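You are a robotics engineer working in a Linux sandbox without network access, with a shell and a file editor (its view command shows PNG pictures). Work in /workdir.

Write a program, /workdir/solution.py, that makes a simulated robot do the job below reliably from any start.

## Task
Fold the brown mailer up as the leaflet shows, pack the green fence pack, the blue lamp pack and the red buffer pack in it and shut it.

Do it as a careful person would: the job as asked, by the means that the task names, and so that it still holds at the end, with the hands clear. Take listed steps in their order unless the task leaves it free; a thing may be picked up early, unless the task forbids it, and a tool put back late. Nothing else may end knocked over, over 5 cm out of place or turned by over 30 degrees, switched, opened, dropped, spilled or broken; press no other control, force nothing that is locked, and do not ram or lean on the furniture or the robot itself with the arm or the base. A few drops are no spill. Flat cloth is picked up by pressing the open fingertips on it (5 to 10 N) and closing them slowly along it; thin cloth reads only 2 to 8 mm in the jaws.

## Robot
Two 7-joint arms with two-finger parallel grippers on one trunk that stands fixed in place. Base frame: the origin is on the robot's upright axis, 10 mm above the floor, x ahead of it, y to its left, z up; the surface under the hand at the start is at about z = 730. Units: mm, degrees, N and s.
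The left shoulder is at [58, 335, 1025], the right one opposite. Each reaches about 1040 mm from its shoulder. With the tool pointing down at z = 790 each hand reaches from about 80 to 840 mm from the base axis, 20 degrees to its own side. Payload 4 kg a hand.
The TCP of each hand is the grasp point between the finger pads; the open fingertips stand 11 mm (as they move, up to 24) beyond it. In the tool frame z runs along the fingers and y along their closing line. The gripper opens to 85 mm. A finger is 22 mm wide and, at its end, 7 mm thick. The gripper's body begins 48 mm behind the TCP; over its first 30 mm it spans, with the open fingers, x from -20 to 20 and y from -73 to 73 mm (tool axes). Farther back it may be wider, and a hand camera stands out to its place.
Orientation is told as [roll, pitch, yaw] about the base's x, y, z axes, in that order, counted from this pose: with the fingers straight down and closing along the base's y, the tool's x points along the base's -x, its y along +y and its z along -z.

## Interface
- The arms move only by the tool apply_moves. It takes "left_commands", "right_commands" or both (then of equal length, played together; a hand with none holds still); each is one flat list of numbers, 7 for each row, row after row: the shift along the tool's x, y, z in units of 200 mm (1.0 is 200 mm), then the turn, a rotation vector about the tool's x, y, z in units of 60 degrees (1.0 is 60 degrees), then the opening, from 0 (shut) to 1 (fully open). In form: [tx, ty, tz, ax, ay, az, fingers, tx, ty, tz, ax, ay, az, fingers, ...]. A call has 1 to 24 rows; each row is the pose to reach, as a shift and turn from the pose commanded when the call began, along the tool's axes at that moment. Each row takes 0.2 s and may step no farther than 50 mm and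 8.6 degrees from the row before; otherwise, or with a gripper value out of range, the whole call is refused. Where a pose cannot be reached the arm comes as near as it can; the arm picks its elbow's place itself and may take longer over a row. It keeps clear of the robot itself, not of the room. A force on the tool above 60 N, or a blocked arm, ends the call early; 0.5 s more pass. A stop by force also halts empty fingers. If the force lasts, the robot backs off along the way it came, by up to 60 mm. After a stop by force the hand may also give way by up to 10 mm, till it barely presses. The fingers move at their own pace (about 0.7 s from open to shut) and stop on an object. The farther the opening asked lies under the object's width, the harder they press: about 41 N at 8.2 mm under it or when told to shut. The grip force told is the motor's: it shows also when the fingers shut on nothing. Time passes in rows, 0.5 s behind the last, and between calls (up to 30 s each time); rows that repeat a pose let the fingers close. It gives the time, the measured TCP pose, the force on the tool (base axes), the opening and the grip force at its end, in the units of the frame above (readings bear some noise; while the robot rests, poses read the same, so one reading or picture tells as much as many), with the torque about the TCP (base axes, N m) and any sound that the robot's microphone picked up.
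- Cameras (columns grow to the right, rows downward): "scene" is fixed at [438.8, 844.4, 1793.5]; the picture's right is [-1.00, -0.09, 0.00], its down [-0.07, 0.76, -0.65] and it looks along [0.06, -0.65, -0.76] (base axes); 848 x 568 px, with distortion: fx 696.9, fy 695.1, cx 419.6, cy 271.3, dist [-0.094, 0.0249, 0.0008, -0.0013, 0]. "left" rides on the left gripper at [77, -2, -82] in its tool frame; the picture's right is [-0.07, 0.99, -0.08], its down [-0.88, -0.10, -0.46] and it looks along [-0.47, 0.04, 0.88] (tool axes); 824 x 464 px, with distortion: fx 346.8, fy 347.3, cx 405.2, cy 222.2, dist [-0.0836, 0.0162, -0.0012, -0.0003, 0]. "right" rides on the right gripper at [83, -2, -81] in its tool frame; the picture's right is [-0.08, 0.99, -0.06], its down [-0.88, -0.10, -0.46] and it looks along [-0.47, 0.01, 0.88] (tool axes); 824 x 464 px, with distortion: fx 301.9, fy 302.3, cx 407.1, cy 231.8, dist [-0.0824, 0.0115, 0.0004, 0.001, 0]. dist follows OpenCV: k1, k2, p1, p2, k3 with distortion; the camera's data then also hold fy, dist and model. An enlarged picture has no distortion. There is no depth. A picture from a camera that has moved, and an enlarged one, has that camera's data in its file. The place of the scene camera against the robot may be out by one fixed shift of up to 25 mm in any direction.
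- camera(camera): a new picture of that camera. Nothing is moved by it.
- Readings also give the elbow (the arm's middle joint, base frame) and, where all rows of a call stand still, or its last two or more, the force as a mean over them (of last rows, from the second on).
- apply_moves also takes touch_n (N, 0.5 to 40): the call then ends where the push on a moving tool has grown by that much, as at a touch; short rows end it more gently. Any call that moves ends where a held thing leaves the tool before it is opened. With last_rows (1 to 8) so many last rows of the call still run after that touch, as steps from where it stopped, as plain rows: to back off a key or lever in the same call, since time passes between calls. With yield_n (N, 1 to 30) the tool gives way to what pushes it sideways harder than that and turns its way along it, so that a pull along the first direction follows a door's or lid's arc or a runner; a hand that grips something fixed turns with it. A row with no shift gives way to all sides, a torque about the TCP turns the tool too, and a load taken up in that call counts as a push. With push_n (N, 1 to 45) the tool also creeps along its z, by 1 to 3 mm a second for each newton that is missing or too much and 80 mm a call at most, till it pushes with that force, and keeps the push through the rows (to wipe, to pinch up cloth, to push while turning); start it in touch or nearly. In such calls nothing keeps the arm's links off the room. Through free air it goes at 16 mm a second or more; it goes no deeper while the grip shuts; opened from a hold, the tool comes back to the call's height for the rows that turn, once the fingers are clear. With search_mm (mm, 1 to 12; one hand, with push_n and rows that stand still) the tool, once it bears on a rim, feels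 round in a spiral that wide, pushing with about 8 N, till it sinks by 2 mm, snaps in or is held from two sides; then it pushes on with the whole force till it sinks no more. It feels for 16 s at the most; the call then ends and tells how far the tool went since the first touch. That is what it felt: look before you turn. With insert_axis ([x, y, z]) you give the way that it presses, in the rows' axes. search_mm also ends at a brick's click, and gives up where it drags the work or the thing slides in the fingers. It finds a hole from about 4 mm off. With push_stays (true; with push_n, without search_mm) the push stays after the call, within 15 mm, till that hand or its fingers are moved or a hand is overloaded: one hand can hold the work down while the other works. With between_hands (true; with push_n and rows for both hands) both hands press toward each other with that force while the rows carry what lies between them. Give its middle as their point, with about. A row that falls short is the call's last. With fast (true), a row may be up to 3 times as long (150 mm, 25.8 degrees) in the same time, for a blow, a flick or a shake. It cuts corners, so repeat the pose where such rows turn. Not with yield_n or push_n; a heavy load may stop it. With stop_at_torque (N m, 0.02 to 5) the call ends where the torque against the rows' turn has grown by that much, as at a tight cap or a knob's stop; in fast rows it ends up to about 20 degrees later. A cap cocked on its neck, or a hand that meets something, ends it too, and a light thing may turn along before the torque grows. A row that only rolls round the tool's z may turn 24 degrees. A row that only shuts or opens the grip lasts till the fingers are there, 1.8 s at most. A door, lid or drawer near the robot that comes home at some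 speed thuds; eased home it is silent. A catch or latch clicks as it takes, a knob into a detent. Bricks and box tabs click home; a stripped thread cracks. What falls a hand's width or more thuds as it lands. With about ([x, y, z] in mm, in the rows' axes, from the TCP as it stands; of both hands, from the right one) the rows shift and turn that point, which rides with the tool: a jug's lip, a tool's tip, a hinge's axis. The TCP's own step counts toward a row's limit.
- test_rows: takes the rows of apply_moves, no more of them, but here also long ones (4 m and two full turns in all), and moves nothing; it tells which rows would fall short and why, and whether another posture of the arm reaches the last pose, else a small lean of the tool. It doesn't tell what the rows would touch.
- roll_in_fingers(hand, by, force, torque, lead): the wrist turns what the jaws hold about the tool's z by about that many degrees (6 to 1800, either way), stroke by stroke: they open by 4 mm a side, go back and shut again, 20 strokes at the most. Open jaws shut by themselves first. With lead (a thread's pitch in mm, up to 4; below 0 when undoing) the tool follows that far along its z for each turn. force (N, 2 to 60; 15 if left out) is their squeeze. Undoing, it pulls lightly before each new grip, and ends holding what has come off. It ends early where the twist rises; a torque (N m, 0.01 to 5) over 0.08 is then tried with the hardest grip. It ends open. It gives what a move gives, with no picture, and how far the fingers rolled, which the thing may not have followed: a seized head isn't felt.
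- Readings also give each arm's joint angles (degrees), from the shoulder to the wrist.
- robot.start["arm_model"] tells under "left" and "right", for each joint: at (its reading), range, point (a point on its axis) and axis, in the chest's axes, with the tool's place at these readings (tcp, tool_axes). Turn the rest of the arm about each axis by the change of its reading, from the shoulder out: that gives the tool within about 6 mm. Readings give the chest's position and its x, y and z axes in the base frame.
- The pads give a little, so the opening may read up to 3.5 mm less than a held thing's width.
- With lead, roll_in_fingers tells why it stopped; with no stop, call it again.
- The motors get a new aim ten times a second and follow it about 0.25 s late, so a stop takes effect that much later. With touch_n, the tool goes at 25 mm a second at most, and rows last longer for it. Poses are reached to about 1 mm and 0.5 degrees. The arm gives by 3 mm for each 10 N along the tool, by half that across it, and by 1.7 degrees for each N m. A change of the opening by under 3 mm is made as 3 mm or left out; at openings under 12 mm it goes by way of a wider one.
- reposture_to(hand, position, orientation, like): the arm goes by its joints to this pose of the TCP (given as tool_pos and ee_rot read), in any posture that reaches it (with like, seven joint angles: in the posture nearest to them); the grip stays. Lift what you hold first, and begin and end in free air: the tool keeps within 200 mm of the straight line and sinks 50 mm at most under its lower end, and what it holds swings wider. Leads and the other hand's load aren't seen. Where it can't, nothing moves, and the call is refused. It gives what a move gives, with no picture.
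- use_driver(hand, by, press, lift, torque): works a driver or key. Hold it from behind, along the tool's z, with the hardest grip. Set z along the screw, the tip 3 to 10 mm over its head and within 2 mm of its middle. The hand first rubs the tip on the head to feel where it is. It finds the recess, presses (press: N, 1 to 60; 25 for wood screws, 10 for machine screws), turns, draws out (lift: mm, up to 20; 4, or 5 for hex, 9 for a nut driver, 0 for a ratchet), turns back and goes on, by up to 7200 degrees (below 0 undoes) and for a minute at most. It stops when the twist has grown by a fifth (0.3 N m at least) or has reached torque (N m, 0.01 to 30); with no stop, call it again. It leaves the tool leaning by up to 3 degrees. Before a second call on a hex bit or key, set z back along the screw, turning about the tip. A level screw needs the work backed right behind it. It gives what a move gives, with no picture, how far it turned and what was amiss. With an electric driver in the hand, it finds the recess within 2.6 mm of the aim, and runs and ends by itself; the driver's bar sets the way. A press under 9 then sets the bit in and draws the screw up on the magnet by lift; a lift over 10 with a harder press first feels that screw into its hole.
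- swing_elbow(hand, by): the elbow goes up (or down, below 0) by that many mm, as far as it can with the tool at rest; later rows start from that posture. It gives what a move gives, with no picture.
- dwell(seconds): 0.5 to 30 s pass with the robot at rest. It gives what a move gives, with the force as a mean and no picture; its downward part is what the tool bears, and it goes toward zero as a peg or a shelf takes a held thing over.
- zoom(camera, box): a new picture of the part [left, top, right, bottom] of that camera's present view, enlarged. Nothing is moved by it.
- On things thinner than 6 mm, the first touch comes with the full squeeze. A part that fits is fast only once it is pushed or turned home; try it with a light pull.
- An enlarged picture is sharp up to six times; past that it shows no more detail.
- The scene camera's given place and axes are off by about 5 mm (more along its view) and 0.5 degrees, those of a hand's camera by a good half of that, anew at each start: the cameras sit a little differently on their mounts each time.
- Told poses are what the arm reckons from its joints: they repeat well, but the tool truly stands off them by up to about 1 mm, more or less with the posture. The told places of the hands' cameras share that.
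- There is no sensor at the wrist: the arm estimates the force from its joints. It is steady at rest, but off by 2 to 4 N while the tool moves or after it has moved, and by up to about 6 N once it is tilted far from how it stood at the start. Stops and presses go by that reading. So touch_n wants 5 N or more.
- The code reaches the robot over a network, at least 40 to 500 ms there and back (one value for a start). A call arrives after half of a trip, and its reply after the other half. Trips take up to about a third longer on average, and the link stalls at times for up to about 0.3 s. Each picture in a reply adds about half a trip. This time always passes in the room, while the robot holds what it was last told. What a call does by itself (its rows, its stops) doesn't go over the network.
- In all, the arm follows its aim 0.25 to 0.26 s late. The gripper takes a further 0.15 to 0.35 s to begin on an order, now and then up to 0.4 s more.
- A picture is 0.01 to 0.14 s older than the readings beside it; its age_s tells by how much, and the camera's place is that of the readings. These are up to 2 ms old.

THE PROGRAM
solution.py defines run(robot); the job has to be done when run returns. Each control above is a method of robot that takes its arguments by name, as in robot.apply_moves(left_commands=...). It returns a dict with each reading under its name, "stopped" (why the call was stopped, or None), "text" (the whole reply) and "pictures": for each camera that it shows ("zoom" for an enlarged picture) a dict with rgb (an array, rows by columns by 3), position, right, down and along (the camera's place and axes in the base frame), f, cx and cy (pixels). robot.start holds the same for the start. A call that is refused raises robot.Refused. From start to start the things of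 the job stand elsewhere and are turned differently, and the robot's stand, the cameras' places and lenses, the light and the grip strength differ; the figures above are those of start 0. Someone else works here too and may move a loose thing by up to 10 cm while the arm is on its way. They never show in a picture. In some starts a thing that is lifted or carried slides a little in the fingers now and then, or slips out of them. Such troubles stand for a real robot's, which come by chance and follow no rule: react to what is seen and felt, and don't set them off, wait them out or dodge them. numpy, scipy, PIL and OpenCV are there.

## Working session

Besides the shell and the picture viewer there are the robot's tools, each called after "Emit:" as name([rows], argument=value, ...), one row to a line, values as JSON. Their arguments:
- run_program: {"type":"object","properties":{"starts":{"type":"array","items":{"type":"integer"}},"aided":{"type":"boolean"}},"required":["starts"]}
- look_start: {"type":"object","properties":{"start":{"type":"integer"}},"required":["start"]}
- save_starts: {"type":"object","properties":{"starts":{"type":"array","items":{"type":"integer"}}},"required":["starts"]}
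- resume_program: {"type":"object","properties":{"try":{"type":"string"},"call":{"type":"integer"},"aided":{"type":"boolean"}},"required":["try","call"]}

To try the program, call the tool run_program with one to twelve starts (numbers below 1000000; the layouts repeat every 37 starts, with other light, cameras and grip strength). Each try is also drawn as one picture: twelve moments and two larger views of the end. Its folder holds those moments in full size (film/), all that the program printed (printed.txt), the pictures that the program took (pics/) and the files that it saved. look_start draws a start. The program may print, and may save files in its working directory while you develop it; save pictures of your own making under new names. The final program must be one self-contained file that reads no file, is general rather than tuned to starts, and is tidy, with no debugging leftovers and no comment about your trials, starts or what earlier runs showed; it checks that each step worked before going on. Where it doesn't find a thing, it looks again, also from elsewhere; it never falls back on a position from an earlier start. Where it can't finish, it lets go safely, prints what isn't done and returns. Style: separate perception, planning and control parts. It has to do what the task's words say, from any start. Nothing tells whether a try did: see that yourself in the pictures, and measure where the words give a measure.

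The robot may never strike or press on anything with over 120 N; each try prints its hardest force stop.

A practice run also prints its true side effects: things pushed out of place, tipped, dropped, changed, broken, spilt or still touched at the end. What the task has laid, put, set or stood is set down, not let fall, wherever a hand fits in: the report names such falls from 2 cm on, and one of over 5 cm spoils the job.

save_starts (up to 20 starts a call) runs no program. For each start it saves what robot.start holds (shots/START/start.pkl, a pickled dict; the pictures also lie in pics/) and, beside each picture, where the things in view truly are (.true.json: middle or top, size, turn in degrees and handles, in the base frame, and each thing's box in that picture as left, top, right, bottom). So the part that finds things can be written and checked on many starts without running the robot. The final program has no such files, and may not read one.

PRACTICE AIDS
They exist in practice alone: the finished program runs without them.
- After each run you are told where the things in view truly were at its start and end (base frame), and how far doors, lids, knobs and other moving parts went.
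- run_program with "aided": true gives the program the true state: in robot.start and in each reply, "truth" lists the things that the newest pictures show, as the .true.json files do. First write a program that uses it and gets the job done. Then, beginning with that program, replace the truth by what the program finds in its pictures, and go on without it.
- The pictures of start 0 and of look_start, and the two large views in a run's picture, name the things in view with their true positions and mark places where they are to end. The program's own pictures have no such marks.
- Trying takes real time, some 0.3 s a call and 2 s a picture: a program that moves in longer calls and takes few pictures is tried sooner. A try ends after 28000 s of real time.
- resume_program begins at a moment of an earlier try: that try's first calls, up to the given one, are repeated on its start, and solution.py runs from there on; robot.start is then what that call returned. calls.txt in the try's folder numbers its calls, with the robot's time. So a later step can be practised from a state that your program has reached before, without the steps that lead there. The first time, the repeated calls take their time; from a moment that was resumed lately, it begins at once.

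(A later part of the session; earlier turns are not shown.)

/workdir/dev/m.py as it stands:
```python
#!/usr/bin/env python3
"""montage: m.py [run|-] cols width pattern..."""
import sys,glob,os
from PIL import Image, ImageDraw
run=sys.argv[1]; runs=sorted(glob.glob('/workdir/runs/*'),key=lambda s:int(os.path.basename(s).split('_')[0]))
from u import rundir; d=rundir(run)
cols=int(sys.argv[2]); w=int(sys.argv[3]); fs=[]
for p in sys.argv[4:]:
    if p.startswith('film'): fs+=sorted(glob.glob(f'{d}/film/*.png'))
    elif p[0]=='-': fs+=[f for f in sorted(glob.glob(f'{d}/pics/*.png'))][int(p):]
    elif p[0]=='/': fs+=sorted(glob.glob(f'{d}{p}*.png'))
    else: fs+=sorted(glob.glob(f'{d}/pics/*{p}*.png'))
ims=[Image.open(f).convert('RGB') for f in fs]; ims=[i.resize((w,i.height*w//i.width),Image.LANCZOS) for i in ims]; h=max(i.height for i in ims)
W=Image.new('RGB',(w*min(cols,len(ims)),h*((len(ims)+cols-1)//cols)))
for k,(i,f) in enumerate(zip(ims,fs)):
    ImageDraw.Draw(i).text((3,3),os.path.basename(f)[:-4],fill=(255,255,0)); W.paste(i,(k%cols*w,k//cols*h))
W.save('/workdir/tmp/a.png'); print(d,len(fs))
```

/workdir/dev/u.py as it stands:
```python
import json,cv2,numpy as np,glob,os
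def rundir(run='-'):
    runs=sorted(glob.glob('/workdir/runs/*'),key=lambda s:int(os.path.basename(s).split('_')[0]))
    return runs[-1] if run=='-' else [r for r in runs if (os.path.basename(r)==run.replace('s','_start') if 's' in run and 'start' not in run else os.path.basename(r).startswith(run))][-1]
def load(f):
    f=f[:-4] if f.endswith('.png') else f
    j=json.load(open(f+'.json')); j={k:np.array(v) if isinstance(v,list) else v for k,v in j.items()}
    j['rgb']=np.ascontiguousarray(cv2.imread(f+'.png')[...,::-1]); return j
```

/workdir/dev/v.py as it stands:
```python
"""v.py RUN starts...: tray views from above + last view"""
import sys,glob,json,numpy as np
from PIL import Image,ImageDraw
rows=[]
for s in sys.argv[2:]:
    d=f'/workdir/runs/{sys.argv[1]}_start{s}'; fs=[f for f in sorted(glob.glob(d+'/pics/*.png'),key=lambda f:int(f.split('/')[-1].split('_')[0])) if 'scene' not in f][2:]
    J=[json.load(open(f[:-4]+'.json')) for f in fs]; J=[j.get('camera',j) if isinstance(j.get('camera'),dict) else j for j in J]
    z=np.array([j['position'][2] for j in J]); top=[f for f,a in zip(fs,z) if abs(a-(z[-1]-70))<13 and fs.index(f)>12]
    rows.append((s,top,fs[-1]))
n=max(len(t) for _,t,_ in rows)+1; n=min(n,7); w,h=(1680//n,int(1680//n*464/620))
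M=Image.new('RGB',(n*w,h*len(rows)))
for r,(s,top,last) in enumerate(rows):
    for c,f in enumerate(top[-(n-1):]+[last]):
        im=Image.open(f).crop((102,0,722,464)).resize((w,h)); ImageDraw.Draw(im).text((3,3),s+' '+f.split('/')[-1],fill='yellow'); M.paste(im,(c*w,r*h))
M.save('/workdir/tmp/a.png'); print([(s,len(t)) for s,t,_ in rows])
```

Emit:
run_program(starts=[32,33,34,35,36])

```text
start 32: the program ran to its end; ended at 821 s after 390 calls; force stops 0; side effects: none; picture: runs/092_start32/film.png
truly, at the start (base frame, mm): brown mailer middle [557.0, -56.0, 736.0], turned -105.0 degrees; green fence pack middle [556.0, -411.0, 743.0], turned -86.0 degrees; brown mailer inside top [561.0, -57.0, 738.0], turned -105.0 degrees; blue lamp pack middle [439.0, 348.0, 743.0], turned -91.0 degrees; red buffer pack middle [542.0, 312.0, 742.0], turned -123.0 degrees; brown mailer right wall top middle [511.0, -232.0, 736.0], turned to 0.0 degrees (shut 90.0, open 0.0); brown mailer right outer wall middle [520.0, -197.0, 736.0], turned to -0.0 degrees (shut 90.0, open 0.0); brown mailer right inner wall middle [502.0, -268.0, 736.0], turned to 0.0 degrees (shut 90.0, open 0.0); brown mailer right front ear middle [433.0, -164.0, 736.0], turned to -0.0 degrees (shut 90.0, open 0.0); brown mailer right back ear middle [613.0, -211.0, 736.0], turned to 0.0 degrees (shut 90.0, open 0.0); brown mailer left front ear middle [501.0, 100.0, 736.0], turned to -0.0 degrees (shut 90.0, open 0.0); brown mailer left inner wall middle [612.0, 156.0, 736.0], turned to 0.0 degrees (shut 90.0, open 0.0); brown mailer left wall top middle [603.0, 121.0, 736.0], turned to 0.0 degrees (shut 90.0, open 0.0); brown mailer left outer wall middle [594.0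, 86.0, 736.0], turned to -0.0 degrees (shut 90.0, open 0.0); brown mailer front wall middle [466.0, -32.0, 736.0], turned to 0.0 degrees (shut 90.0, open 0.0); brown mailer back wall middle [649.0, -79.0, 736.0], turned to -0.0 degrees (shut 90.0, open 0.0)
truly, at the end (base frame, mm): brown mailer right wall top middle [535.0, -134.0, 803.0], turned to 90.0 degrees (shut 90.0, open 0.0); brown mailer left wall top middle [526.0, 84.0, 803.0], turned to 93.2 degrees (shut 90.0, open 0.0); brown mailer right outer wall middle [535.0, -137.0, 770.0], turned to 89.6 degrees (shut 90.0, open 0.0); brown mailer right lid wing middle [536.0, -123.0, 776.0], turned to 94.5 degrees (shut 90.0, open 0.0); brown mailer left outer wall middle [526.0, 88.0, 770.0], turned to 89.6 degrees (shut 90.0, open 0.0); brown mailer left lid wing middle [528.0, 74.0, 776.0], turned to 94.7 degrees (shut 90.0, open 0.0); brown mailer right inner wall middle [535.0, -130.0, 770.0], turned to 89.4 degrees (shut 90.0, open 0.0); brown mailer left inner wall middle [526.0, 80.0, 770.0], turned to 86.2 degrees (shut 90.0, open 0.0); brown mailer lid middle [531.0, -25.0, 801.0], turned to 91.1 degrees (shut 90.0, open 0.0); brown mailer back wall middle [591.0, -22.0, 770.0], turned to 91.1 degrees (shut 90.0, open 0.0); brown mailer front wall middle [469.0, -27.0, 769.0], turned to 89.2 degrees (shut 90.0, open 0.0); brown mailer tuck flap middle [472.0, -27.0, 768.0], turned to 88.5 degrees (shut 90.0, open 0.0); blue plug middle [593.0, 417.0, 741.0], turned 108.0 degrees; red plug middle [683.0, 396.0, 741.0], turned 96.0 degrees; yellow plug middle [657.0, 425.0, 741.0], turned 130.0 degrees; green plug middle [780.0, 439.0, 741.0], turned -90.0 degrees
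truly, parts that move: brown mailer right wall top turns from 90 (shut) to 0 (open) degrees: 0 at the start, 0 to 99.4 on the way, 90 at the end; brown mailer right outer wall turns from 90 (shut) to 0 (open) degrees: -0 at the start, -0.1 to 90.4 on the way, 89.6 at the end; brown mailer right inner wall turns from 90 (shut) to 0 (open) degrees: 0 at the start, 0 to 100 on the way, 89.4 at the end; brown mailer right front ear turns from 90 (shut) to 0 (open) degrees: -0 at the start, -12.8 to 152.1 on the way, 89.5 at the end; brown mailer right back ear turns from 90 (shut) to 0 (open) degrees: 0 at the start, -7.2 to 151.9 on the way, 89.6 at the end; brown mailer left front ear turns from 90 (shut) to 0 (open) degrees: -0 at the start, -12.8 to 149.8 on the way, 89.5 at the end; brown mailer left inner wall turns from 90 (shut) to 0 (open) degrees: 0 at the start, -0.2 to 100 on the way, 86.2 at the end; brown mailer left wall top turns from 90 (shut) to 0 (open) degrees: 0 at the start, 0 to 99.4 on the way, 93.2 at the end
find the mailer
fold the front wall up
lift the back wall
fold the back wall up
square the mailer up
fold the left ears in
fold the right ears in
lift the left wall
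lift the right wall
square the mailer up
lock one side wall
lock the other side wall
put the green pack in
put the blue pack in
put the red pack in
fold the tuck flap
fold the left wing
fold the right wing
shut the lid
The mailer is folded, packed and shut.

start 33: the program ran to its end; ended at 870 s after 408 calls; force stops 0; side effects: none; picture: runs/092_start33/film.png
truly, at the start (base frame, mm): brown mailer middle [580.0, 186.0, 742.0], turned -137.0 degrees; green fence pack middle [413.0, 438.0, 749.0], turned -108.0 degrees; brown mailer inside top [582.0, 183.0, 744.0], turned -137.0 degrees; blue lamp pack middle [596.0, -233.0, 749.0], turned 78.0 degrees; red buffer pack middle [505.0, 454.0, 749.0], turned 100.0 degrees; brown mailer right inner wall middle [426.0, 41.0, 742.0], turned to 0.0 degrees (shut 90.0, open 0.0); brown mailer right wall top middle [452.0, 66.0, 742.0], turned to 0.0 degrees (shut 90.0, open 0.0); brown mailer right outer wall middle [479.0, 91.0, 742.0], turned to 0.0 degrees (shut 90.0, open 0.0); blue plug middle [547.0, 613.0, 747.0], turned 134.0 degrees; yellow plug middle [579.0, 610.0, 747.0], turned 137.0 degrees; brown mailer right front ear middle [419.0, 167.0, 742.0], turned to -0.0 degrees (shut 90.0, open 0.0); brown mailer right back ear middle [551.0, 27.0, 742.0], turned to 0.0 degrees (shut 90.0, open 0.0); red plug middle [629.0, 599.0, 747.0], turned -157.0 degrees; green plug middle [653.0, 627.0, 747.0], turned 165.0 degrees; brown mailer left front ear middle [608.0, 345.0, 742.0], turned to -0.0 degrees (shut 90.0, open 0.0); brown mailer right lid wing middle [626.0, -35.0, 742.0], turned to 0.0 degrees (shut 90.0, open 0.0)
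truly, at the end (base frame, mm): brown mailer right wall top middle [502.0, -17.0, 810.0], turned to 92.7 degrees (shut 90.0, open 0.0); brown mailer left wall top middle [512.0, 185.0, 810.0], turned to 91.7 degrees (shut 90.0, open 0.0); brown mailer right outer wall middle [502.0, -20.0, 776.0], turned to 89.6 degrees (shut 90.0, open 0.0); brown mailer left outer wall middle [512.0, 189.0, 776.0], turned to 89.6 degrees (shut 90.0, open 0.0); brown mailer right lid wing middle [503.0, -7.0, 783.0], turned to 93.1 degrees (shut 90.0, open 0.0); brown mailer left lid wing middle [513.0, 176.0, 783.0], turned to 93.3 degrees (shut 90.0, open 0.0); brown mailer right inner wall middle [502.0, -13.0, 776.0], turned to 86.7 degrees (shut 90.0, open 0.0); brown mailer left inner wall middle [512.0, 182.0, 776.0], turned to 87.7 degrees (shut 90.0, open 0.0); brown mailer lid middle [507.0, 84.0, 807.0], turned to 91.0 degrees (shut 90.0, open 0.0); brown mailer back wall middle [570.0, 81.0, 776.0], turned to 91.1 degrees (shut 90.0, open 0.0); brown mailer front wall middle [443.0, 88.0, 776.0], turned to 89.2 degrees (shut 90.0, open 0.0); brown mailer tuck flap middle [446.0, 87.0, 775.0], turned to 88.7 degrees (shut 90.0, open 0.0); blue plug middle [547.0, 613.0, 747.0], turned 134.0 degrees; yellow plug middle [579.0, 610.0, 747.0], turned 137.0 degrees; red plug middle [629.0, 599.0, 747.0], turned -157.0 degrees; green plug middle [653.0, 627.0, 747.0], turned 165.0 degrees
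truly, parts that move: brown mailer right inner wall turns from 90 (shut) to 0 (open) degrees: 0 at the start, 0 to 99.8 on the way, 86.7 at the end; brown mailer right wall top turns from 90 (shut) to 0 (open) degrees: 0 at the start, 0 to 99.5 on the way, 92.7 at the end; brown mailer right outer wall turns from 90 (shut) to 0 (open) degrees: 0 at the start, 0 to 90.4 on the way, 89.6 at the end; brown mailer right front ear turns from 90 (shut) to 0 (open) degrees: -0 at the start, -17.8 to 151.1 on the way, 89.6 at the end; brown mailer right back ear turns from 90 (shut) to 0 (open) degrees: 0 at the start, -6.9 to 151.5 on the way, 89.6 at the end; brown mailer left front ear turns from 90 (shut) to 0 (open) degrees: -0 at the start, -17.8 to 153 on the way, 89.6 at the end; brown mailer right lid wing turns from 90 (shut) to 0 (open) degrees: 0 at the start, 0 to 156.2 on the way, 93.1 at the end; brown mailer front wall turns from 90 (shut) to 0 (open) degrees: 0 at the start, 0 to 142.8 on the way, 89.2 at the end
find the mailer
fold the front wall up
  interrupted: stopped in row 8 (left hand): the arm was blocked (arm near the other arm); the commanded pose is now the measured one
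  interrupted: stopped in row 8 (left hand): the arm was blocked (arm near the other arm); the commanded pose is now the measured one
lift the back wall
fold the back wall up
square the mailer up
fold the left ears in
fold the right ears in
lift the left wall
lift the right wall
square the mailer up
lock one side wall
lock the other side wall
put the green pack in
put the blue pack in
put the red pack in
fold the tuck flap
fold the left wing
fold the right wing
shut the lid
The mailer is folded, packed and shut.

start 34: the program ran to its end; ended at 846 s after 447 calls; force stops 0; side effects: none; picture: runs/092_start34/film.png
truly, at the start (base frame, mm): brown mailer middle [461.0, -128.0, 746.0], turned -95.0 degrees; green fence pack middle [492.0, 230.0, 753.0], turned -92.0 degrees; brown mailer inside top [465.0, -129.0, 748.0], turned -95.0 degrees; blue lamp pack middle [372.0, -449.0, 752.0], turned 57.0 degrees; red buffer pack middle [385.0, 181.0, 753.0], turned 45.0 degrees; brown mailer left inner wall middle [480.0, 93.0, 746.0], turned to 0.0 degrees (shut 90.0, open 0.0); brown mailer left wall top middle [477.0, 56.0, 746.0], turned to 0.0 degrees (shut 90.0, open 0.0); brown mailer left outer wall middle [474.0, 19.0, 746.0], turned to 0.0 degrees (shut 90.0, open 0.0); brown mailer left front ear middle [377.0, 18.0, 746.0], turned to -0.0 degrees (shut 90.0, open 0.0); brown mailer left back ear middle [569.0, 2.0, 746.0], turned to 0.0 degrees (shut 90.0, open 0.0); brown mailer right wall top middle [445.0, -312.0, 746.0], turned to 0.0 degrees (shut 90.0, open 0.0); brown mailer right outer wall middle [448.0, -275.0, 746.0], turned to 0.0 degrees (shut 90.0, open 0.0); brown mailer right inner wall middle [442.0,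 -349.0, 746.0], turned to 0.0 degrees (shut 90.0, open 0.0); brown mailer right back ear middle [545.0, -274.0, 746.0], turned to 0.0 degrees (shut 90.0, open 0.0); brown mailer right front ear middle [353.0, -258.0, 746.0], turned to -0.0 degrees (shut 90.0, open 0.0); brown mailer front wall middle [364.0, -120.0, 746.0], turned to 0.0 degrees (shut 90.0, open 0.0)
truly, at the end (base frame, mm): brown mailer left wall top middle [509.0, 83.0, 814.0], turned to 93.1 degrees (shut 90.0, open 0.0); brown mailer right wall top middle [520.0, -138.0, 814.0], turned to 92.1 degrees (shut 90.0, open 0.0); brown mailer left outer wall middle [509.0, 86.0, 780.0], turned to 89.6 degrees (shut 90.0, open 0.0); brown mailer right outer wall middle [520.0, -141.0, 780.0], turned to 89.6 degrees (shut 90.0, open 0.0); brown mailer left lid wing middle [510.0, 73.0, 787.0], turned to 92.9 degrees (shut 90.0, open 0.0); brown mailer right lid wing middle [521.0, -129.0, 787.0], turned to 92.0 degrees (shut 90.0, open 0.0); brown mailer left inner wall middle [509.0, 79.0, 780.0], turned to 86.3 degrees (shut 90.0, open 0.0); brown mailer right inner wall middle [520.0, -134.0, 780.0], turned to 87.3 degrees (shut 90.0, open 0.0); blue plug middle [571.0, 332.0, 751.0], turned 150.0 degrees; red plug middle [646.0, 269.0, 751.0], turned 114.0 degrees; yellow plug middle [598.0, 331.0, 751.0], turned 36.0 degrees; brown mailer lid middle [515.0, -28.0, 812.0], turned to 91.0 degrees (shut 90.0, open 0.0); brown mailer back wall middle [577.0, -24.0, 780.0], turned to 91.1 degrees (shut 90.0, open 0.0); brown mailer front wall middle [450.0, -31.0, 780.0], turned to 89.2 degrees (shut 90.0, open 0.0); brown mailer tuck flap middle [453.0, -31.0, 779.0], turned to 88.6 degrees (shut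 90.0, open 0.0); green plug middle [692.0, 342.0, 751.0], turned 124.0 degrees
truly, parts that move: brown mailer left inner wall turns from 90 (shut) to 0 (open) degrees: 0 at the start, 0 to 98.1 on the way, 86.3 at the end; brown mailer left wall top turns from 90 (shut) to 0 (open) degrees: 0 at the start, 0 to 99.5 on the way, 93.1 at the end; brown mailer left outer wall turns from 90 (shut) to 0 (open) degrees: 0 at the start, 0 to 90.3 on the way, 89.6 at the end; brown mailer left front ear turns from 90 (shut) to 0 (open) degrees: -0 at the start, -11.6 to 150.7 on the way, 89.6 at the end; brown mailer left back ear turns from 90 (shut) to 0 (open) degrees: 0 at the start, -6.5 to 150 on the way, 89.6 at the end; brown mailer right wall top turns from 90 (shut) to 0 (open) degrees: 0 at the start, 0 to 99.5 on the way, 92.1 at the end; brown mailer right outer wall turns from 90 (shut) to 0 (open) degrees: 0 at the start, 0 to 90.3 on the way, 89.6 at the end; brown mailer right inner wall turns from 90 (shut) to 0 (open) degrees: 0 at the start, 0 to 98.9 on the way, 87.3 at the end
find the mailer
fold the front wall up
lift the back wall
fold the back wall up
square the mailer up
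fold the left ears in
fold the right ears in
lift the left wall
lift the right wall
square the mailer up
lock one side wall
lock the other side wall
put the green pack in
put the blue pack in
put the red pack in
  interrupted: the left hand does not hold what it should
fold the tuck flap
fold the left wing
fold the right wing
shut the lid
The mailer is folded, packed and shut.

start 35: the program ran to its end; ended at 859 s after 392 calls; force stops 0; side effects: none; picture: runs/092_start35/film.png
truly, at the start (base frame, mm): brown mailer middle [540.0, 5.0, 735.0], turned -103.0 degrees; green fence pack middle [529.0, -398.0, 743.0], turned -28.0 degrees; brown mailer inside top [544.0, 4.0, 737.0], turned -103.0 degrees; blue lamp pack middle [513.0, 323.0, 742.0], turned -83.0 degrees; red buffer pack middle [402.0, 325.0, 742.0], turned -98.0 degrees; brown mailer left inner wall middle [589.0, 213.0, 735.0], turned to 0.0 degrees (shut 90.0, open 0.0); blue plug middle [519.0, 404.0, 740.0], turned 82.0 degrees; brown mailer left wall top middle [581.0, 177.0, 735.0], turned to 0.0 degrees (shut 90.0, open 0.0); red plug middle [634.0, 409.0, 740.0], turned 146.0 degrees; yellow plug middle [615.0, 436.0, 740.0], turned 139.0 degrees; brown mailer left outer wall middle [572.0, 142.0, 735.0], turned to 0.0 degrees (shut 90.0, open 0.0); brown mailer left front ear middle [478.0, 154.0, 735.0], turned to -0.0 degrees (shut 90.0, open 0.0); brown mailer right front ear middle [418.0, -102.0, 735.0], turned to -0.0 degrees (shut 90.0, open 0.0); brown mailer left back ear middle [662.0, 111.0, 735.0], turned to 0.0 degrees (shut 90.0, open 0.0); brown mailer right outer wall middle [508.0, -133.0, 735.0], turned to 0.0 degrees (shut 90.0, open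 0.0); brown mailer right wall top middle [500.0, -168.0, 735.0], turned to 0.0 degrees (shut 90.0, open 0.0)
truly, at the end (base frame, mm): brown mailer right wall top middle [519.0, -133.0, 802.0], turned to 90.6 degrees (shut 90.0, open 0.0); brown mailer left wall top middle [505.0, 75.0, 802.0], turned to 93.4 degrees (shut 90.0, open 0.0); brown mailer right outer wall middle [519.0, -136.0, 769.0], turned to 89.6 degrees (shut 90.0, open 0.0); brown mailer right lid wing middle [520.0, -123.0, 775.0], turned to 93.1 degrees (shut 90.0, open 0.0); brown mailer left outer wall middle [505.0, 78.0, 769.0], turned to 89.6 degrees (shut 90.0, open 0.0); brown mailer right inner wall middle [519.0, -129.0, 769.0], turned to 88.8 degrees (shut 90.0, open 0.0); brown mailer left lid wing middle [507.0, 65.0, 775.0], turned to 94.0 degrees (shut 90.0, open 0.0); brown mailer left inner wall middle [505.0, 71.0, 769.0], turned to 86.0 degrees (shut 90.0, open 0.0); brown mailer lid middle [512.0, -29.0, 800.0], turned to 91.0 degrees (shut 90.0, open 0.0); brown mailer back wall middle [574.0, -25.0, 769.0], turned to 91.1 degrees (shut 90.0, open 0.0); brown mailer front wall middle [449.0, -33.0, 769.0], turned to 89.2 degrees (shut 90.0, open 0.0); brown mailer tuck flap middle [452.0, -33.0, 768.0], turned to 88.6 degrees (shut 90.0, open 0.0); blue plug middle [519.0, 404.0, 740.0], turned 82.0 degrees; red plug middle [634.0, 409.0, 740.0], turned 146.0 degrees; yellow plug middle [615.0, 436.0, 740.0], turned 139.0 degrees; green plug middle [687.0, 487.0, 740.0], turned 133.0 degrees
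truly, parts that move: brown mailer left inner wall turns from 90 (shut) to 0 (open) degrees: 0 at the start, -0.1 to 100 on the way, 86 at the end; brown mailer left wall top turns from 90 (shut) to 0 (open) degrees: 0 at the start, 0 to 99.5 on the way, 93.4 at the end; brown mailer left outer wall turns from 90 (shut) to 0 (open) degrees: 0 at the start, 0 to 90.3 on the way, 89.6 at the end; brown mailer left front ear turns from 90 (shut) to 0 (open) degrees: -0 at the start, -13.6 to 149.8 on the way, 89.6 at the end; brown mailer right front ear turns from 90 (shut) to 0 (open) degrees: -0 at the start, -13.6 to 152.4 on the way, 89.5 at the end; brown mailer left back ear turns from 90 (shut) to 0 (open) degrees: 0 at the start, -8.6 to 148.4 on the way, 89.6 at the end; brown mailer right outer wall turns from 90 (shut) to 0 (open) degrees: 0 at the start, 0 to 90.4 on the way, 89.6 at the end; brown mailer right wall top turns from 90 (shut) to 0 (open) degrees: 0 at the start, 0 to 99.3 on the way, 90.6 at the end
find the mailer
fold the front wall up
lift the back wall
fold the back wall up
square the mailer up
fold the left ears in
fold the right ears in
lift the left wall
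lift the right wall
square the mailer up
lock one side wall
lock the other side wall
put the green pack in
put the blue pack in
put the red pack in
fold the tuck flap
fold the left wing
fold the right wing
shut the lid
The mailer is folded, packed and shut.

start 36: the program ran to its end; ended at 820 s after 403 calls; force stops 0; side effects: none; picture: runs/092_start36/film.png
truly, at the start (base frame, mm): brown mailer middle [556.0, -78.0, 733.0], turned -76.0 degrees; green fence pack middle [446.0, -338.0, 740.0], turned 58.0 degrees; brown mailer inside top [560.0, -77.0, 734.0], turned -76.0 degrees; blue lamp pack middle [522.0, 308.0, 739.0], turned -111.0 degrees; red buffer pack middle [669.0, 297.0, 739.0], turned 76.0 degrees; brown mailer left inner wall middle [502.0, 137.0, 733.0], turned to 0.0 degrees (shut 90.0, open 0.0); brown mailer left wall top middle [511.0, 100.0, 733.0], turned to 0.0 degrees (shut 90.0, open 0.0); brown mailer left outer wall middle [521.0, 62.0, 733.0], turned to 0.0 degrees (shut 90.0, open 0.0); brown mailer left back ear middle [618.0, 75.0, 733.0], turned to 0.0 degrees (shut 90.0, open 0.0); brown mailer left front ear middle [429.0, 28.0, 733.0], turned to -0.0 degrees (shut 90.0, open 0.0); brown mailer left lid wing middle [716.0, 90.0, 733.0], turned to 0.0 degrees (shut 90.0, open 0.0); brown mailer right front ear middle [494.0, -232.0, 733.0], turned to -0.0 degrees (shut 90.0, open 0.0); brown mailer front wall middle [460.0, -102.0, 733.0], turned to 0.0 degrees (shut 90.0, open 0.0); blue plug middle [698.0, 392.0, 738.0], turned 7.0 degrees; brown mailer back wall middle [652.0, -54.0, 733.0], turned to -0.0 degrees (shut 90.0, open 0.0); brown mailer right outer wall middle [591.0, -219.0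, 733.0], turned to 0.0 degrees (shut 90.0, open 0.0)
truly, at the end (base frame, mm): brown mailer right wall top middle [513.0, -127.0, 804.0], turned to 93.0 degrees (shut 90.0, open 0.0); brown mailer left wall top middle [498.0, 84.0, 804.0], turned to 93.5 degrees (shut 90.0, open 0.0); brown mailer right outer wall middle [513.0, -131.0, 769.0], turned to 89.6 degrees (shut 90.0, open 0.0); brown mailer right lid wing middle [513.0, -119.0, 775.0], turned to 89.5 degrees (shut 90.0, open 0.0); brown mailer left outer wall middle [498.0, 87.0, 769.0], turned to 89.6 degrees (shut 90.0, open 0.0); brown mailer left lid wing middle [500.0, 75.0, 775.0], turned to 93.0 degrees (shut 90.0, open 0.0); brown mailer right inner wall middle [513.0, -124.0, 768.0], turned to 86.4 degrees (shut 90.0, open 0.0); brown mailer left inner wall middle [498.0, 80.0, 768.0], turned to 85.9 degrees (shut 90.0, open 0.0); brown mailer lid middle [506.0, -22.0, 801.0], turned to 91.1 degrees (shut 90.0, open 0.0); brown mailer back wall middle [568.0, -17.0, 768.0], turned to 91.1 degrees (shut 90.0, open 0.0); brown mailer front wall middle [442.0, -26.0, 768.0], turned to 89.3 degrees (shut 90.0, open 0.0); brown mailer tuck flap middle [445.0, -26.0, 767.0], turned to 88.6 degrees (shut 90.0, open 0.0); blue plug middle [698.0, 392.0, 738.0], turned 7.0 degrees; green t-shirt middle [601.0, -550.0, 763.0], its own corners (two of the hem, then the upper outer ends) [[679.0, -565.0, 733.0], [607.0, -555.0, 733.0], [578.0, -442.0, 732.0], [635.0, -638.0, 732.0]], the middle of its top edge [525.0, -508.0, 736.0], 20% lying open; red plug middle [838.0, 348.0, 738.0], turned -8.0 degrees; yellow plug middle [801.0, 415.0, 738.0], turned -9.0 degrees
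truly, parts that move: brown mailer left inner wall turns from 90 (shut) to 0 (open) degrees: 0 at the start, 0 to 99.3 on the way, 85.9 at the end; brown mailer left wall top turns from 90 (shut) to 0 (open) degrees: 0 at the start, 0 to 99.5 on the way, 93.5 at the end; brown mailer left outer wall turns from 90 (shut) to 0 (open) degrees: 0 at the start, 0 to 90.3 on the way, 89.6 at the end; brown mailer left back ear turns from 90 (shut) to 0 (open) degrees: 0 at the start, -7.2 to 148.4 on the way, 89.6 at the end; brown mailer left front ear turns from 90 (shut) to 0 (open) degrees: -0 at the start, -14.9 to 151.6 on the way, 89.6 at the end; brown mailer left lid wing turns from 90 (shut) to 0 (open) degrees: 0 at the start, 0 to 156.2 on the way, 93 at the end; brown mailer right front ear turns from 90 (shut) to 0 (open) degrees: -0 at the start, -14.9 to 152.2 on the way, 89.6 at the end; brown mailer front wall turns from 90 (shut) to 0 (open) degrees: 0 at the start, 0 to 142.2 on the way, 89.3 at the end
find the mailer
fold the front wall up
lift the back wall
fold the back wall up
square the mailer up
fold the left ears in
fold the right ears in
lift the left wall
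lift the right wall
square the mailer up
lock one side wall
lock the other side wall
put the green pack in
put the blue pack in
put the red pack in
fold the tuck flap
fold the left wing
fold the right wing
shut the lid
The mailer is folded, packed and shut.
```

```bash
cd /workdir
python3 dev/v.py 092 32 33 34 35 36; sed -n '/^def lift_front_edge/,/^# ---- Side\|^def plan_ears/p' src/20_planning.py; sed -n 14,70p runs/092_start33/calls.txt | cut -c1-110
```

```text
[('32', 3), ('33', 3), ('34', 10), ('35', 3), ('36', 3)]
def lift_front_edge(m, k, attempt):
    """Bear on the front wall's cut edge with the back of the shut fingers and carry it up by friction."""
    u, down = [(30, 3), (55, 0), (10, 4), (45, 2)][attempt % 4]
    start = m.state["front"] if m.state["front"] > 4 else 0

    def at(angle, out=0, z=0, push=(0, 0, 0)):
        radius = m.H + out
        return m.pose([k * u, -m.W / 2 - 6.5 - radius * cos(angle), radius * sin(angle) + z - min(start, 2)],
                      inward(k, 0), 0, rot(U, -angle) @ push)

    plan = [Move({k: [at(start, 14, 25)]})]
    if not start:
        plan = [Move({k: [at(0, -18, 12)]}), Move({k: [at(0, -18, CARD, -15 * Z)]}, pace=2, touch=6, anchors=True),
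                Move({k: [at(0, -18, 8), at(0, 6, 8)]}, pace=8)]
    meet = [at(start, out, push=-down * Z) for out in (5, 3, 1)] + [at(start, push=17 * V - down * Z)]
    angles = [start + more for more in (0, 2, 5, 9, 14)] + list(sweep(start + 20, 90, 7))
    up = [at(angle, push=(0, 17, 7 * min(1, (angle - start) / 19))) for angle in angles]
    return plan + [Move({k: meet}, pace=3, anchors=True), Move({k: up}, wait=3),
                   Move({k: [at(83), at(76, 2), at(72, 6), at(72, 20)]}, pace=8), Move({k: [at(40, 30)]})]


def plan_front(m, k, attempt):
    """Raise the front wall and push it far past upright, so that it springs back to about upright."""
    def at(angle, out=0):
        radius, drop = np.interp(angle, [60, 90], [m.H, m.H - 12]), np.interp(angle, [60, 90], [12, 0])
        clear = np.interp(angle, [90, 120], [14, 7]) + out
        return m.pose([k * 58, -m.W / 2 - radius * cos(angle) - clear, 2.5 + radius * sin(angle) - drop], inward(k, 0))

    hold = m.pose([-k * 16, m.W / 2 - 20, 5.5], rot(U, -13) @ facing(V), OPEN, -38 * Z)
    aside = {-k: [m.beside(-k, facing(V), OPEN, 40)], k: [m.beside(k, inward(k, 20), 0, -70)]}
    return ([Move(aside), Move({-k: [raised(hold, 100)], k: [raised(at(35, 12), 60)]})] + press(-k, hold)
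            + (lift_front_edge(m, k, attempt) if m.state["front"] < 42 else [])
            + [Move({k: [at(35, 12)] + [at(angle) for angle in sweep(35, 146, 10)]}, wait=CREASE_SETS),
               Move({k: [at(angle) for angle in sweep(135, 70, 13)] + [raised(at(70, 10), 60)]})]
            + let_up(-k, hold) + [Move({-k: [raised(hold, 110)]}), Move(aside)])


def plan_raise_back(m, k, swivel, attempt):
    """Tilt the blank by its front wall, lay a wing of the lid on the other hand and let that hand lift it."""
    def under_wing(angle, out=0):
        # The fingers lie flat and reach far in, since a wing that is lifted by its edge folds instead of the wall.
        radius, turn = m.H + 0.6 * m.W, rot(Z, -k * np.interp(angle, [25, 72], [swivel, min(swivel, -10)]))
        edge = [k * (m.L / 2 - WING_INSET + m.H - WING_SHORT), m.W / 2 + radius * cos(angle), radius * sin(angle) - 11]
        return m.pose(edge + turn @ [k * (out - 46), 13 * sin(angle), 0], turn @ inward(k, 75))

    tilted = m.turned(rot(V, -k * (17 + attempt)), -k * U * (m.L / 2 + 2 * m.H))
    held, grip = (-k, 1.5, 5), front_grip(m, -k)
    hold = m.pose([0, 5, CARD + 1], rot(U, 7) @ inward(-k, 0), 14, -25 * Z)
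    above = backed(hold, m.H + 25)
    return (take_front(m, -k)
            + [Move({-k: [front_grip(tilted, -k)]}, pace=10, holds=held),
               Move({k: [raised(under_wing(21, 65), 90), under_wing(21, 50)]}, holds=held),
               Move({k: [under_wing(21)]}, pace=15, holds=held), Move({-k: [grip]}, pace=10)]
            + let_go(-k, grip, 40, 60) + [Move({-k: [above]})] + press(-k, hold)
            + [Move({k: [under_wing(angle) for angle in sweep(25, 95, 7)]}, wait=CREASE_SETS),
               Move({k: [under_wing(angle) for angle in sweep(88, 33, 9)]
                     + [under_wing(33, 65), raised(under_wing(33, 100), 120)]})]
            + let_up(-k, hold) + [Move({-k: [above, m.beside(-k, inward(-k, 20), 40)]})])


def plan_overfold_back(m, k, swivel):
    """Lift the lid past upright, slide down behind the back wall and push that far over."""
    def behind(angle, radius, u, tilt, lean):
        tip = [k * u, m.W / 2 - 1.5 + radius * cos(angle) + 12 * sin(angle),
               1.5 + radius * sin(angle) - 12 * cos(angle)]
        turn = rot(Z, swivel * min(tilt, angle + 5) / 50) @ rot(U, lean) @ rot(V, k * tilt) @ facing(V)
        return m.pose([*tip[:2], max(tip[2], 13)], turn)

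    def at_tuck(angle, out=0):
        lean = np.interp(angle, [15, 60], [22, 0])
        return behind(angle, m.H + m.W + 11 - 0.2 * angle, m.L / 2 - 35 - 0.1 * angle + out, 50, lean)

    hold, start, low = flap_hold(m, -k), min(m.state["back"] - 18, 50), m.H - 7
    aside = m.beside(k, m.axes.T @ at_tuck(90).R, 0, 120 - 1.5 * abs(m.state["yaw"] - SQUARE))
    approach = [aside, raised(at_tuck(start, 88), 70), at_tuck(start, 48)]
    way = ([at_tuck(angle) for angle in sweep(start, 100, 10)]
           + [behind(103, low + 120, 50, 45, -15), behind(106, low + 70, 40, 30, -15), behind(110, low, 20, 15, -12)])
    over = [behind(angle, low, 20, 15, -5) for angle in (120, 130, 139, 147)]
    back = over[-2::-1] + way[:-5:-1] + [at_tuck(angle) for angle in (90, 80, 70)] + [at_tuck(70, 120), aside]
    return (press(-k, hold) + [Move({k: approach + way + over}, wait=CREASE_SETS), Move({k: back})]
            + let_up(-k, hold))


# ---- Moving the mailer to a handier place --------------------------------------------

def plan_slide(m, k, goal):
    """Slide the mailer over the table by its front wall."""
    return (take_front(m, k)
            + [Move({k: [raised(front_grip(Site(state), k), 2) for state in slide_states(m.state, goal.state)]},
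                    pace=10, holds=(k, 1.5, 5))]
            + leave_front(goal, k))


def slide_states(state, goal):
    """The places on the way, on which the shift leads and the turn follows."""
    return [{**state, **{key: state[key] + part * (goal[key] - state[key]) for key, part in
                         (("x", min(1, 2 * share)), ("y", min(1, 3 * share)), ("yaw", share))}}
            for share in np.linspace(0, 1, 13)]


def room_around(state, things):
    """How far the nearest of these points lies from the floor panel and the low parts of the side walls."""
    u, v = ((things - [state["x"], state["y"]]) @ rot(Z, state["yaw"])[:2, :2]).T
    left, right = (2 * state["H"] + 8 if state[f"{side} outer"] < 25 else 50 for side in HAND.values())
    beyond = np.maximum(u - right, -u - left) - state["L"] / 2
    return np.maximum(beyond, np.abs(v) - state["W"] / 2 - 5).min(initial=100)


def footprint(state):
    """The convex outline of the mailer as seen from above."""
    corners = np.concatenate([outline[:, :2] for outline, _ in posed_panels(state).values()])
    return cv2.convexHull(corners.astype(np.float32))


def handier_place(state, table, things):
    """A place square before the robot, within the known table, to which the way is free; None if it gains little."""
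    def awkward(one):
        return (3 * abs(one["yaw"] - SQUARE) + max(480 - one["x"], far * (one["x"] - 510), one["x"] - 565, 0)
                + 0.6 * max(abs(one["y"]) - 30, 0))

    def cost(one):
        cramped = np.interp(room_around(one, things), [-30, 10, 35], [75, 15, 0])
        return awkward(one) + cramped + 0.1 * np.hypot(one["x"] - state["x"], one["y"] - state["y"])

    def free(one, room):
        floor = posed_panels(one)["floor"][0][:, :2].tolist()
        return room_around(one, things) >= room and all(cv2.pointPolygonTest(table, at, True) > -15 for at in floor)

    # While the side walls lie flat there is little room to turn, and the next steps can be done farther away, too.
    needed, far = min(10, room_around(state, things) - 2), 0.3 if state["left outer"] < 25 else 1
    places = sorted(({**state, "x": state["x"] + x, "y": state["y"] + y, "yaw": yaw} for x in range(-100, 141, 20)
                     for y in range(-120, 121, 20) for yaw in sweep(SQUARE, state["yaw"], 6)), key=cost)
    # Only a mailer that is hemmed in at a very awkward place may nudge what lies beside it.
    for gain, room in ((20, needed), (70, needed - 30)):
        for place in places:
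            if (awkward(place) < awkward(state) - gain
                    and all(free(one, room) for one in slide_states(state, place)[:0:-1])):
                return place
    return None


# ---- Ears and side walls -------------------------------------------------------------

def plan_ears(m, k, swivel):
14 29.6 s camera
15 31.2 s apply_moves
16 31.3 s camera
17 31.5 s camera
18 33.7 s reposture_to
19 38.4 s reposture_to
20 41.0 s apply_moves
21 45.7 s apply_moves
22 48.6 s apply_moves
23 50.6 s apply_moves
24 54.3 s apply_moves
25 54.4 s camera
26 54.5 s camera
27 58.8 s reposture_to
28 61.5 s apply_moves
29 66.2 s apply_moves
30 69.0 s apply_moves
31 71.5 s apply_moves
32 75.2 s apply_moves
33 75.2 s camera
34 75.4 s camera
35 79.6 s reposture_to
36 85.8 s reposture_to
37 90.1 s apply_moves
38 92.0 s apply_moves
39 93.0 s apply_moves
40 96.2 s apply_moves
41 97.5 s apply_moves
42 99.7 s apply_moves
43 100.5 s apply_moves
44 102.3 s apply_moves
45 105.1 s apply_moves
46 108.9 s apply_moves
47 112.5 s dwell
48 115.2 s apply_moves
49 116.2 s apply_moves
50 119.8 s apply_moves
51 130.4 s dwell
52 132.6 s apply_moves
53 135.5 s apply_moves
54 136.4 s apply_moves
55 137.4 s apply_moves
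56 139.0 s apply_moves
57 141.7 s apply_moves
58 146.7 s apply_moves
59 146.8 s camera
60 146.9 s camera
61 155.8 s reposture_to
62 159.8 s apply_moves
63 161.9 s apply_moves
64 163.4 s apply_moves
65 165.7 s apply_moves
66 168.2 s apply_moves
67 169.6 s apply_moves
68 172.0 s apply_moves
69 172.8 s apply_moves
70 174.2 s apply_moves
```

View /workdir/tmp/a.png

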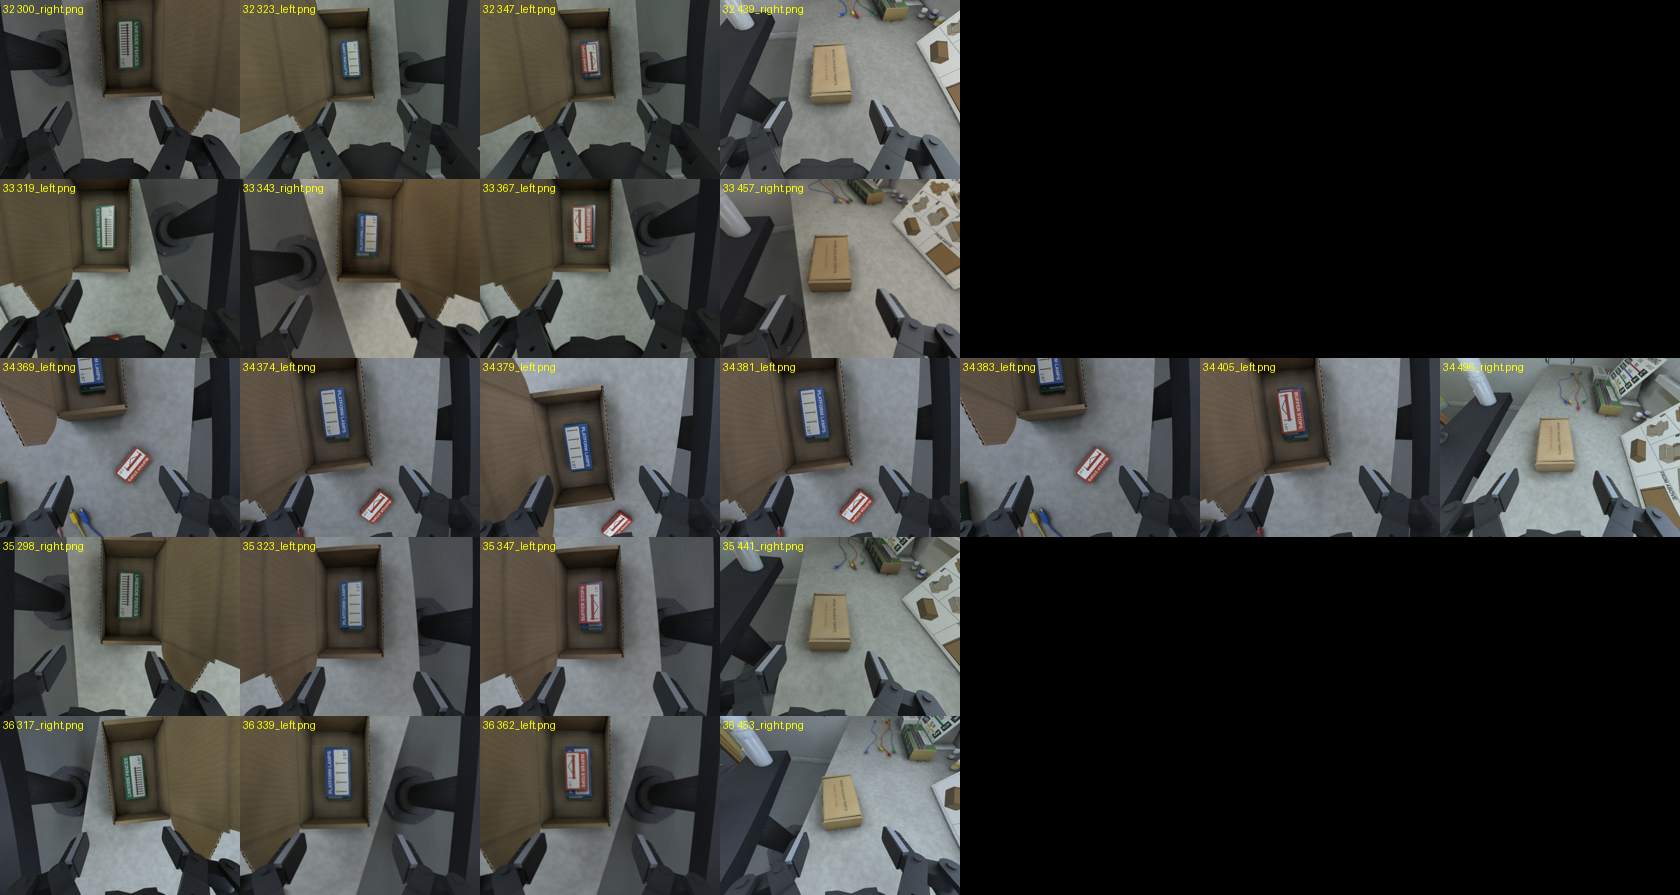

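```bash
cd /workdir && cat dev/chk.py | cut -c1-220; python3 dev/m.py 092s33 4 420 film; ls runs/092_start33 runs/092_start33/film
```

```text
"""offline reach and clearance check of all plans"""
import sys; sys.path.insert(0,'/workdir/dev')
from p import *
from lib0 import START
ARM={k:ArmModel(START,k) for k in SIDES}
def boxes(g):
    t=tip_length(g); w=61+g*13/85; B=[]
    for s in SIDES:
        for x,y0,y1,z0,z1 in ((11,g/2,g/2+7,0,6.5),(11,g/2,g/2+12.5,6.5,40),(14,g/2+4,g/2+31.5,46,60),(17,g/2+4,(g/2+31.5+w)/2,60,76)):
            B.append((-x,x,min(s*y0,s*y1),max(s*y0,s*y1),t-z1,t-z0))
    B+=[(-19.5,19.5,-w,w,-85,-58),(-19.5,19.5,-40,40,-100,-48),(-34,34,-34,34,-150,-90),(-42,42,-42,42,-320,-150),(-52,-29,-20,20,-119,-83),(65,97,-22,22,-114,-82),(30,70,-15,15,-150,-105)]
    return np.array(B)
def cloud(g):
    P=[]
    for b in boxes(g):
        a=[np.linspace(b[i],b[i+1],max(2,int((b[i+1]-b[i])/9)+2)) for i in (0,2,4)]; G=np.stack(np.meshgrid(*a,indexing='ij'),-1); m=np.ones(G.shape[:3],bool); m[1:-1,1:-1,1:-1]=False; P.append(G[m])
    return np.concatenate(P)
cloud=lru_cache(None)(cloud)
def dist(pose,P,skip=0):
    q=(P-pose.p)@pose.R; B=boxes(pose.gap); B=B[B[:,5]<tip_length(pose.gap)-skip+.1]; d=np.maximum(B[:,0::2,None]-q.T,q.T-B[:,1::2,None]); return (np.linalg.norm(np.maximum(d,0),axis=1)+np.minimum(d.max(1),0)).min()
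def pts(pose): return cloud(round(pose.gap))@pose.R.T+pose.p
def card(state):
    P=[]
    for o,n in posed_panels(state).values():
        c=o.mean(0)
        for f in (1,.8,.6,.3):
            for a,b in zip(o,np.roll(o,1,0)): P.append(c+f*(np.linspace(a,b,int(np.linalg.norm(a-b)*f/7)+2)-c))
    return np.concatenate(P)
def steps(s,norm):
    k=lid_side(s)*(1 if norm>0 else -1); m=Site(s)
    yield 'front',s,plan_front(m,-k,0),(s:={**s,'front':83})
    yield 'braise',s,plan_raise_back(Site(s),k,0,0),(s:={**s,'back':45})
    yield 'bover',s,plan_overfold_back(Site(s),k,0),(s:={**s,'back':82})
    g={**s,'yaw':-90,'x':np.clip(s['x'],470,520)}
    yield 'slide',s,plan_slide(Site(s),-k,Site(g)),(s:=g)
    for k in SIDES: yield 'ears',s,plan_ears(Site(s),k,0),(s:={**s,HAND[k]+' front ear':88,HAND[k]+' back ear':88})
    for k in SIDES: yield 'sraise',s,plan_raise_side(Site(s),k,0),(s:={**s,HAND[k]+' outer':44})
    if norm<0: return
    s={**s,'back':72}
    yield 'str',s,plan_straighten(Site(s),1,'back'),(s:={**s,'back':81})
    for k in SIDES: yield 'lock',s,plan_lock_side(Site(s),k),(s:={**s,HAND[k]+' outer':90,HAND[k]+' top':90,HAND[k]+' inner':90,'front':90,'back':88})
    yield 'tuck',s,plan_tuck(Site(s),-1),(s:={**s,'tuck':62})
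    for k in SIDES: yield 'wing',s,plan_wing(Site(s),k),(s:={**s,HAND[k]+' wing':92})
    yield 'shut',s,plan_shut(Site(s),1,0),(s:={**s,'lid':90})
def why(arm,q,plan,k,first,last):
    cur=first; worst=(99,)
    for i,mv in enumerate(plan+[Move({k:[last]})]):
        if k not in mv.paths: continue
        rows=fill_rows({k:cur},{k:mv.paths[k]},60,15)[k]; cur=rows[-1]
        for j,p in enumerate(rows):
            q,miss,el=arm.solve(q,p,3); m=[*np.minimum(q-arm.limits[:,0],arm.limits[:,1]-q),26-10*miss,(-k*el[1]-80)/5,(el[2]-950)/8]
            worst=min(worst,(min(m),'1234567mez'[int(np.argmin(m))],i,j,len(rows)))
    return '%.0f q%s m%d:%d/%d'%worst
def reach(x,y,yaw,D=(212,130,74),norm=15):
    o=f'{x} {y} {yaw}:'
    for n,s,plan,e in steps(flat_mailer(x=x,y=y,z=740,yaw=yaw,L=D[0],W=D[1],H=D[2]),norm):
        for k in SIDES:
            q,mg=ARM[k].best_posture([lookout(s,k)]+poses_of(plan,k)+[lookout(e,k)])
            if mg<12: o+=f' {n}{"LR"[k>0]}({why(ARM[k],q,plan,k,lookout(s,k),lookout(e,k))}@{q[2]:.0f})'
    print(o)
def clear(x,y,yaw,D,norm=15):
    print(x,y,yaw,D)
    for n,s,plan,e in steps(flat_mailer(x=x,y=y,z=740,yaw=yaw,L=D[0],W=D[1],H=D[2]),norm):
        cur={k:lookout(s,k) for k in SIDES}; plan=plan+[Move({k:[lookout(e,k)] for k in SIDES})]; C0,C1=card(s),card(e); o=''; hh=(99,0); low=99
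        idx={k:[i for i,mv in enumerate(plan) if k in mv.paths] for k in SIDES}
        for i,mv in enumerate(plan):
            rows=fill_rows(cur,mv.paths,15,8); worst={}
            for j in range(len(next(iter(rows.values())))):
                cur={**cur,**{k:rows[k][j] for k in rows}}; hh=min(hh,(dist(cur[1],pts(cur[-1])),i))
                for k in rows:
                    c=cloud(round(cur[k].gap)); low=min(low,pts(cur[k])[c[:,2]<-25,2].min()-740)
                    for C,on in ((C0,i in idx[k][:1]),(C1,i in idx[k][-2:])):
                        if on: worst[k]=min(worst.get(k,(99,0)),(dist(cur[k],C,0 if i==idx[k][-1] else 40),j))
            o+=''.join(f' m{i}{"LR"[k>0]}:{d:.0f}@{j}/{len(rows[k])}' for k,(d,j) in worst.items() if d<12)
        if o or hh[0]<20 or low<22: print('  ',n,f'hands {hh[0]:.0f}@m{hh[1]} low {low:.0f}',o)
if __name__=='__main__':
    if 'r' in sys.argv[1]:
        for c in ((480,0,-90),(547,126,-149),(591,-9,-62),(382,-165,-80),(568,118,-67),(518,-63,-53),(590,0,-90),(380,150,-120),(380,-100,-130),(400,100,-55),(580,-150,-125)): reach(*c); reach(*c,norm=-1)
    if 'c' in sys.argv[1]:
        for c in ((480,0,-90,(196,121,81)),(480,0,-149,(228,136,81)),(480,0,-60,(196,136,66))): clear(*c)
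/workdir/runs/092_start33 12
runs/092_start33:
calls.txt
film
film.png
pics
printed.txt
solution.py

runs/092_start33/film:
00_0s.png
01_31s.png
02_75s.png
03_105s.png
04_137s.png
05_205s.png
06_259s.png
07_369s.png
08_465s.png
09_582s.png
10_806s.png
11_870s.png
```

Emit:
save_starts(starts=[20,21,22,23,24,25,26,27,28,29,30,31,32,33,34,35,36,70,107])

```text
shots/20: start.pkl, pics/000_scene.true.json, pics/000_right.true.json, pics/000_left.true.json
shots/21: start.pkl, pics/000_scene.true.json, pics/000_right.true.json, pics/000_left.true.json
shots/22: start.pkl, pics/000_scene.true.json, pics/000_right.true.json, pics/000_left.true.json
shots/23: start.pkl, pics/000_scene.true.json, pics/000_right.true.json, pics/000_left.true.json
shots/24: start.pkl, pics/000_scene.true.json, pics/000_right.true.json, pics/000_left.true.json
shots/25: start.pkl, pics/000_scene.true.json, pics/000_right.true.json, pics/000_left.true.json
shots/26: start.pkl, pics/000_scene.true.json, pics/000_right.true.json, pics/000_left.true.json
shots/27: start.pkl, pics/000_scene.true.json, pics/000_right.true.json, pics/000_left.true.json
shots/28: start.pkl, pics/000_scene.true.json, pics/000_right.true.json, pics/000_left.true.json
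shots/29: start.pkl, pics/000_scene.true.json, pics/000_right.true.json, pics/000_left.true.json
shots/30: start.pkl, pics/000_scene.true.json, pics/000_right.true.json, pics/000_left.true.json
shots/31: start.pkl, pics/000_scene.true.json, pics/000_right.true.json, pics/000_left.true.json
shots/32: start.pkl, pics/000_scene.true.json, pics/000_right.true.json, pics/000_left.true.json
shots/33: start.pkl, pics/000_scene.true.json, pics/000_right.true.json, pics/000_left.true.json
shots/34: start.pkl, pics/000_scene.true.json, pics/000_right.true.json, pics/000_left.true.json
shots/35: start.pkl, pics/000_scene.true.json, pics/000_right.true.json, pics/000_left.true.json
shots/36: start.pkl, pics/000_scene.true.json, pics/000_right.true.json, pics/000_left.true.json
shots/70: start.pkl, pics/000_scene.true.json, pics/000_right.true.json, pics/000_left.true.json
shots/107: start.pkl, pics/000_scene.true.json, pics/000_right.true.json, pics/000_left.true.json
```

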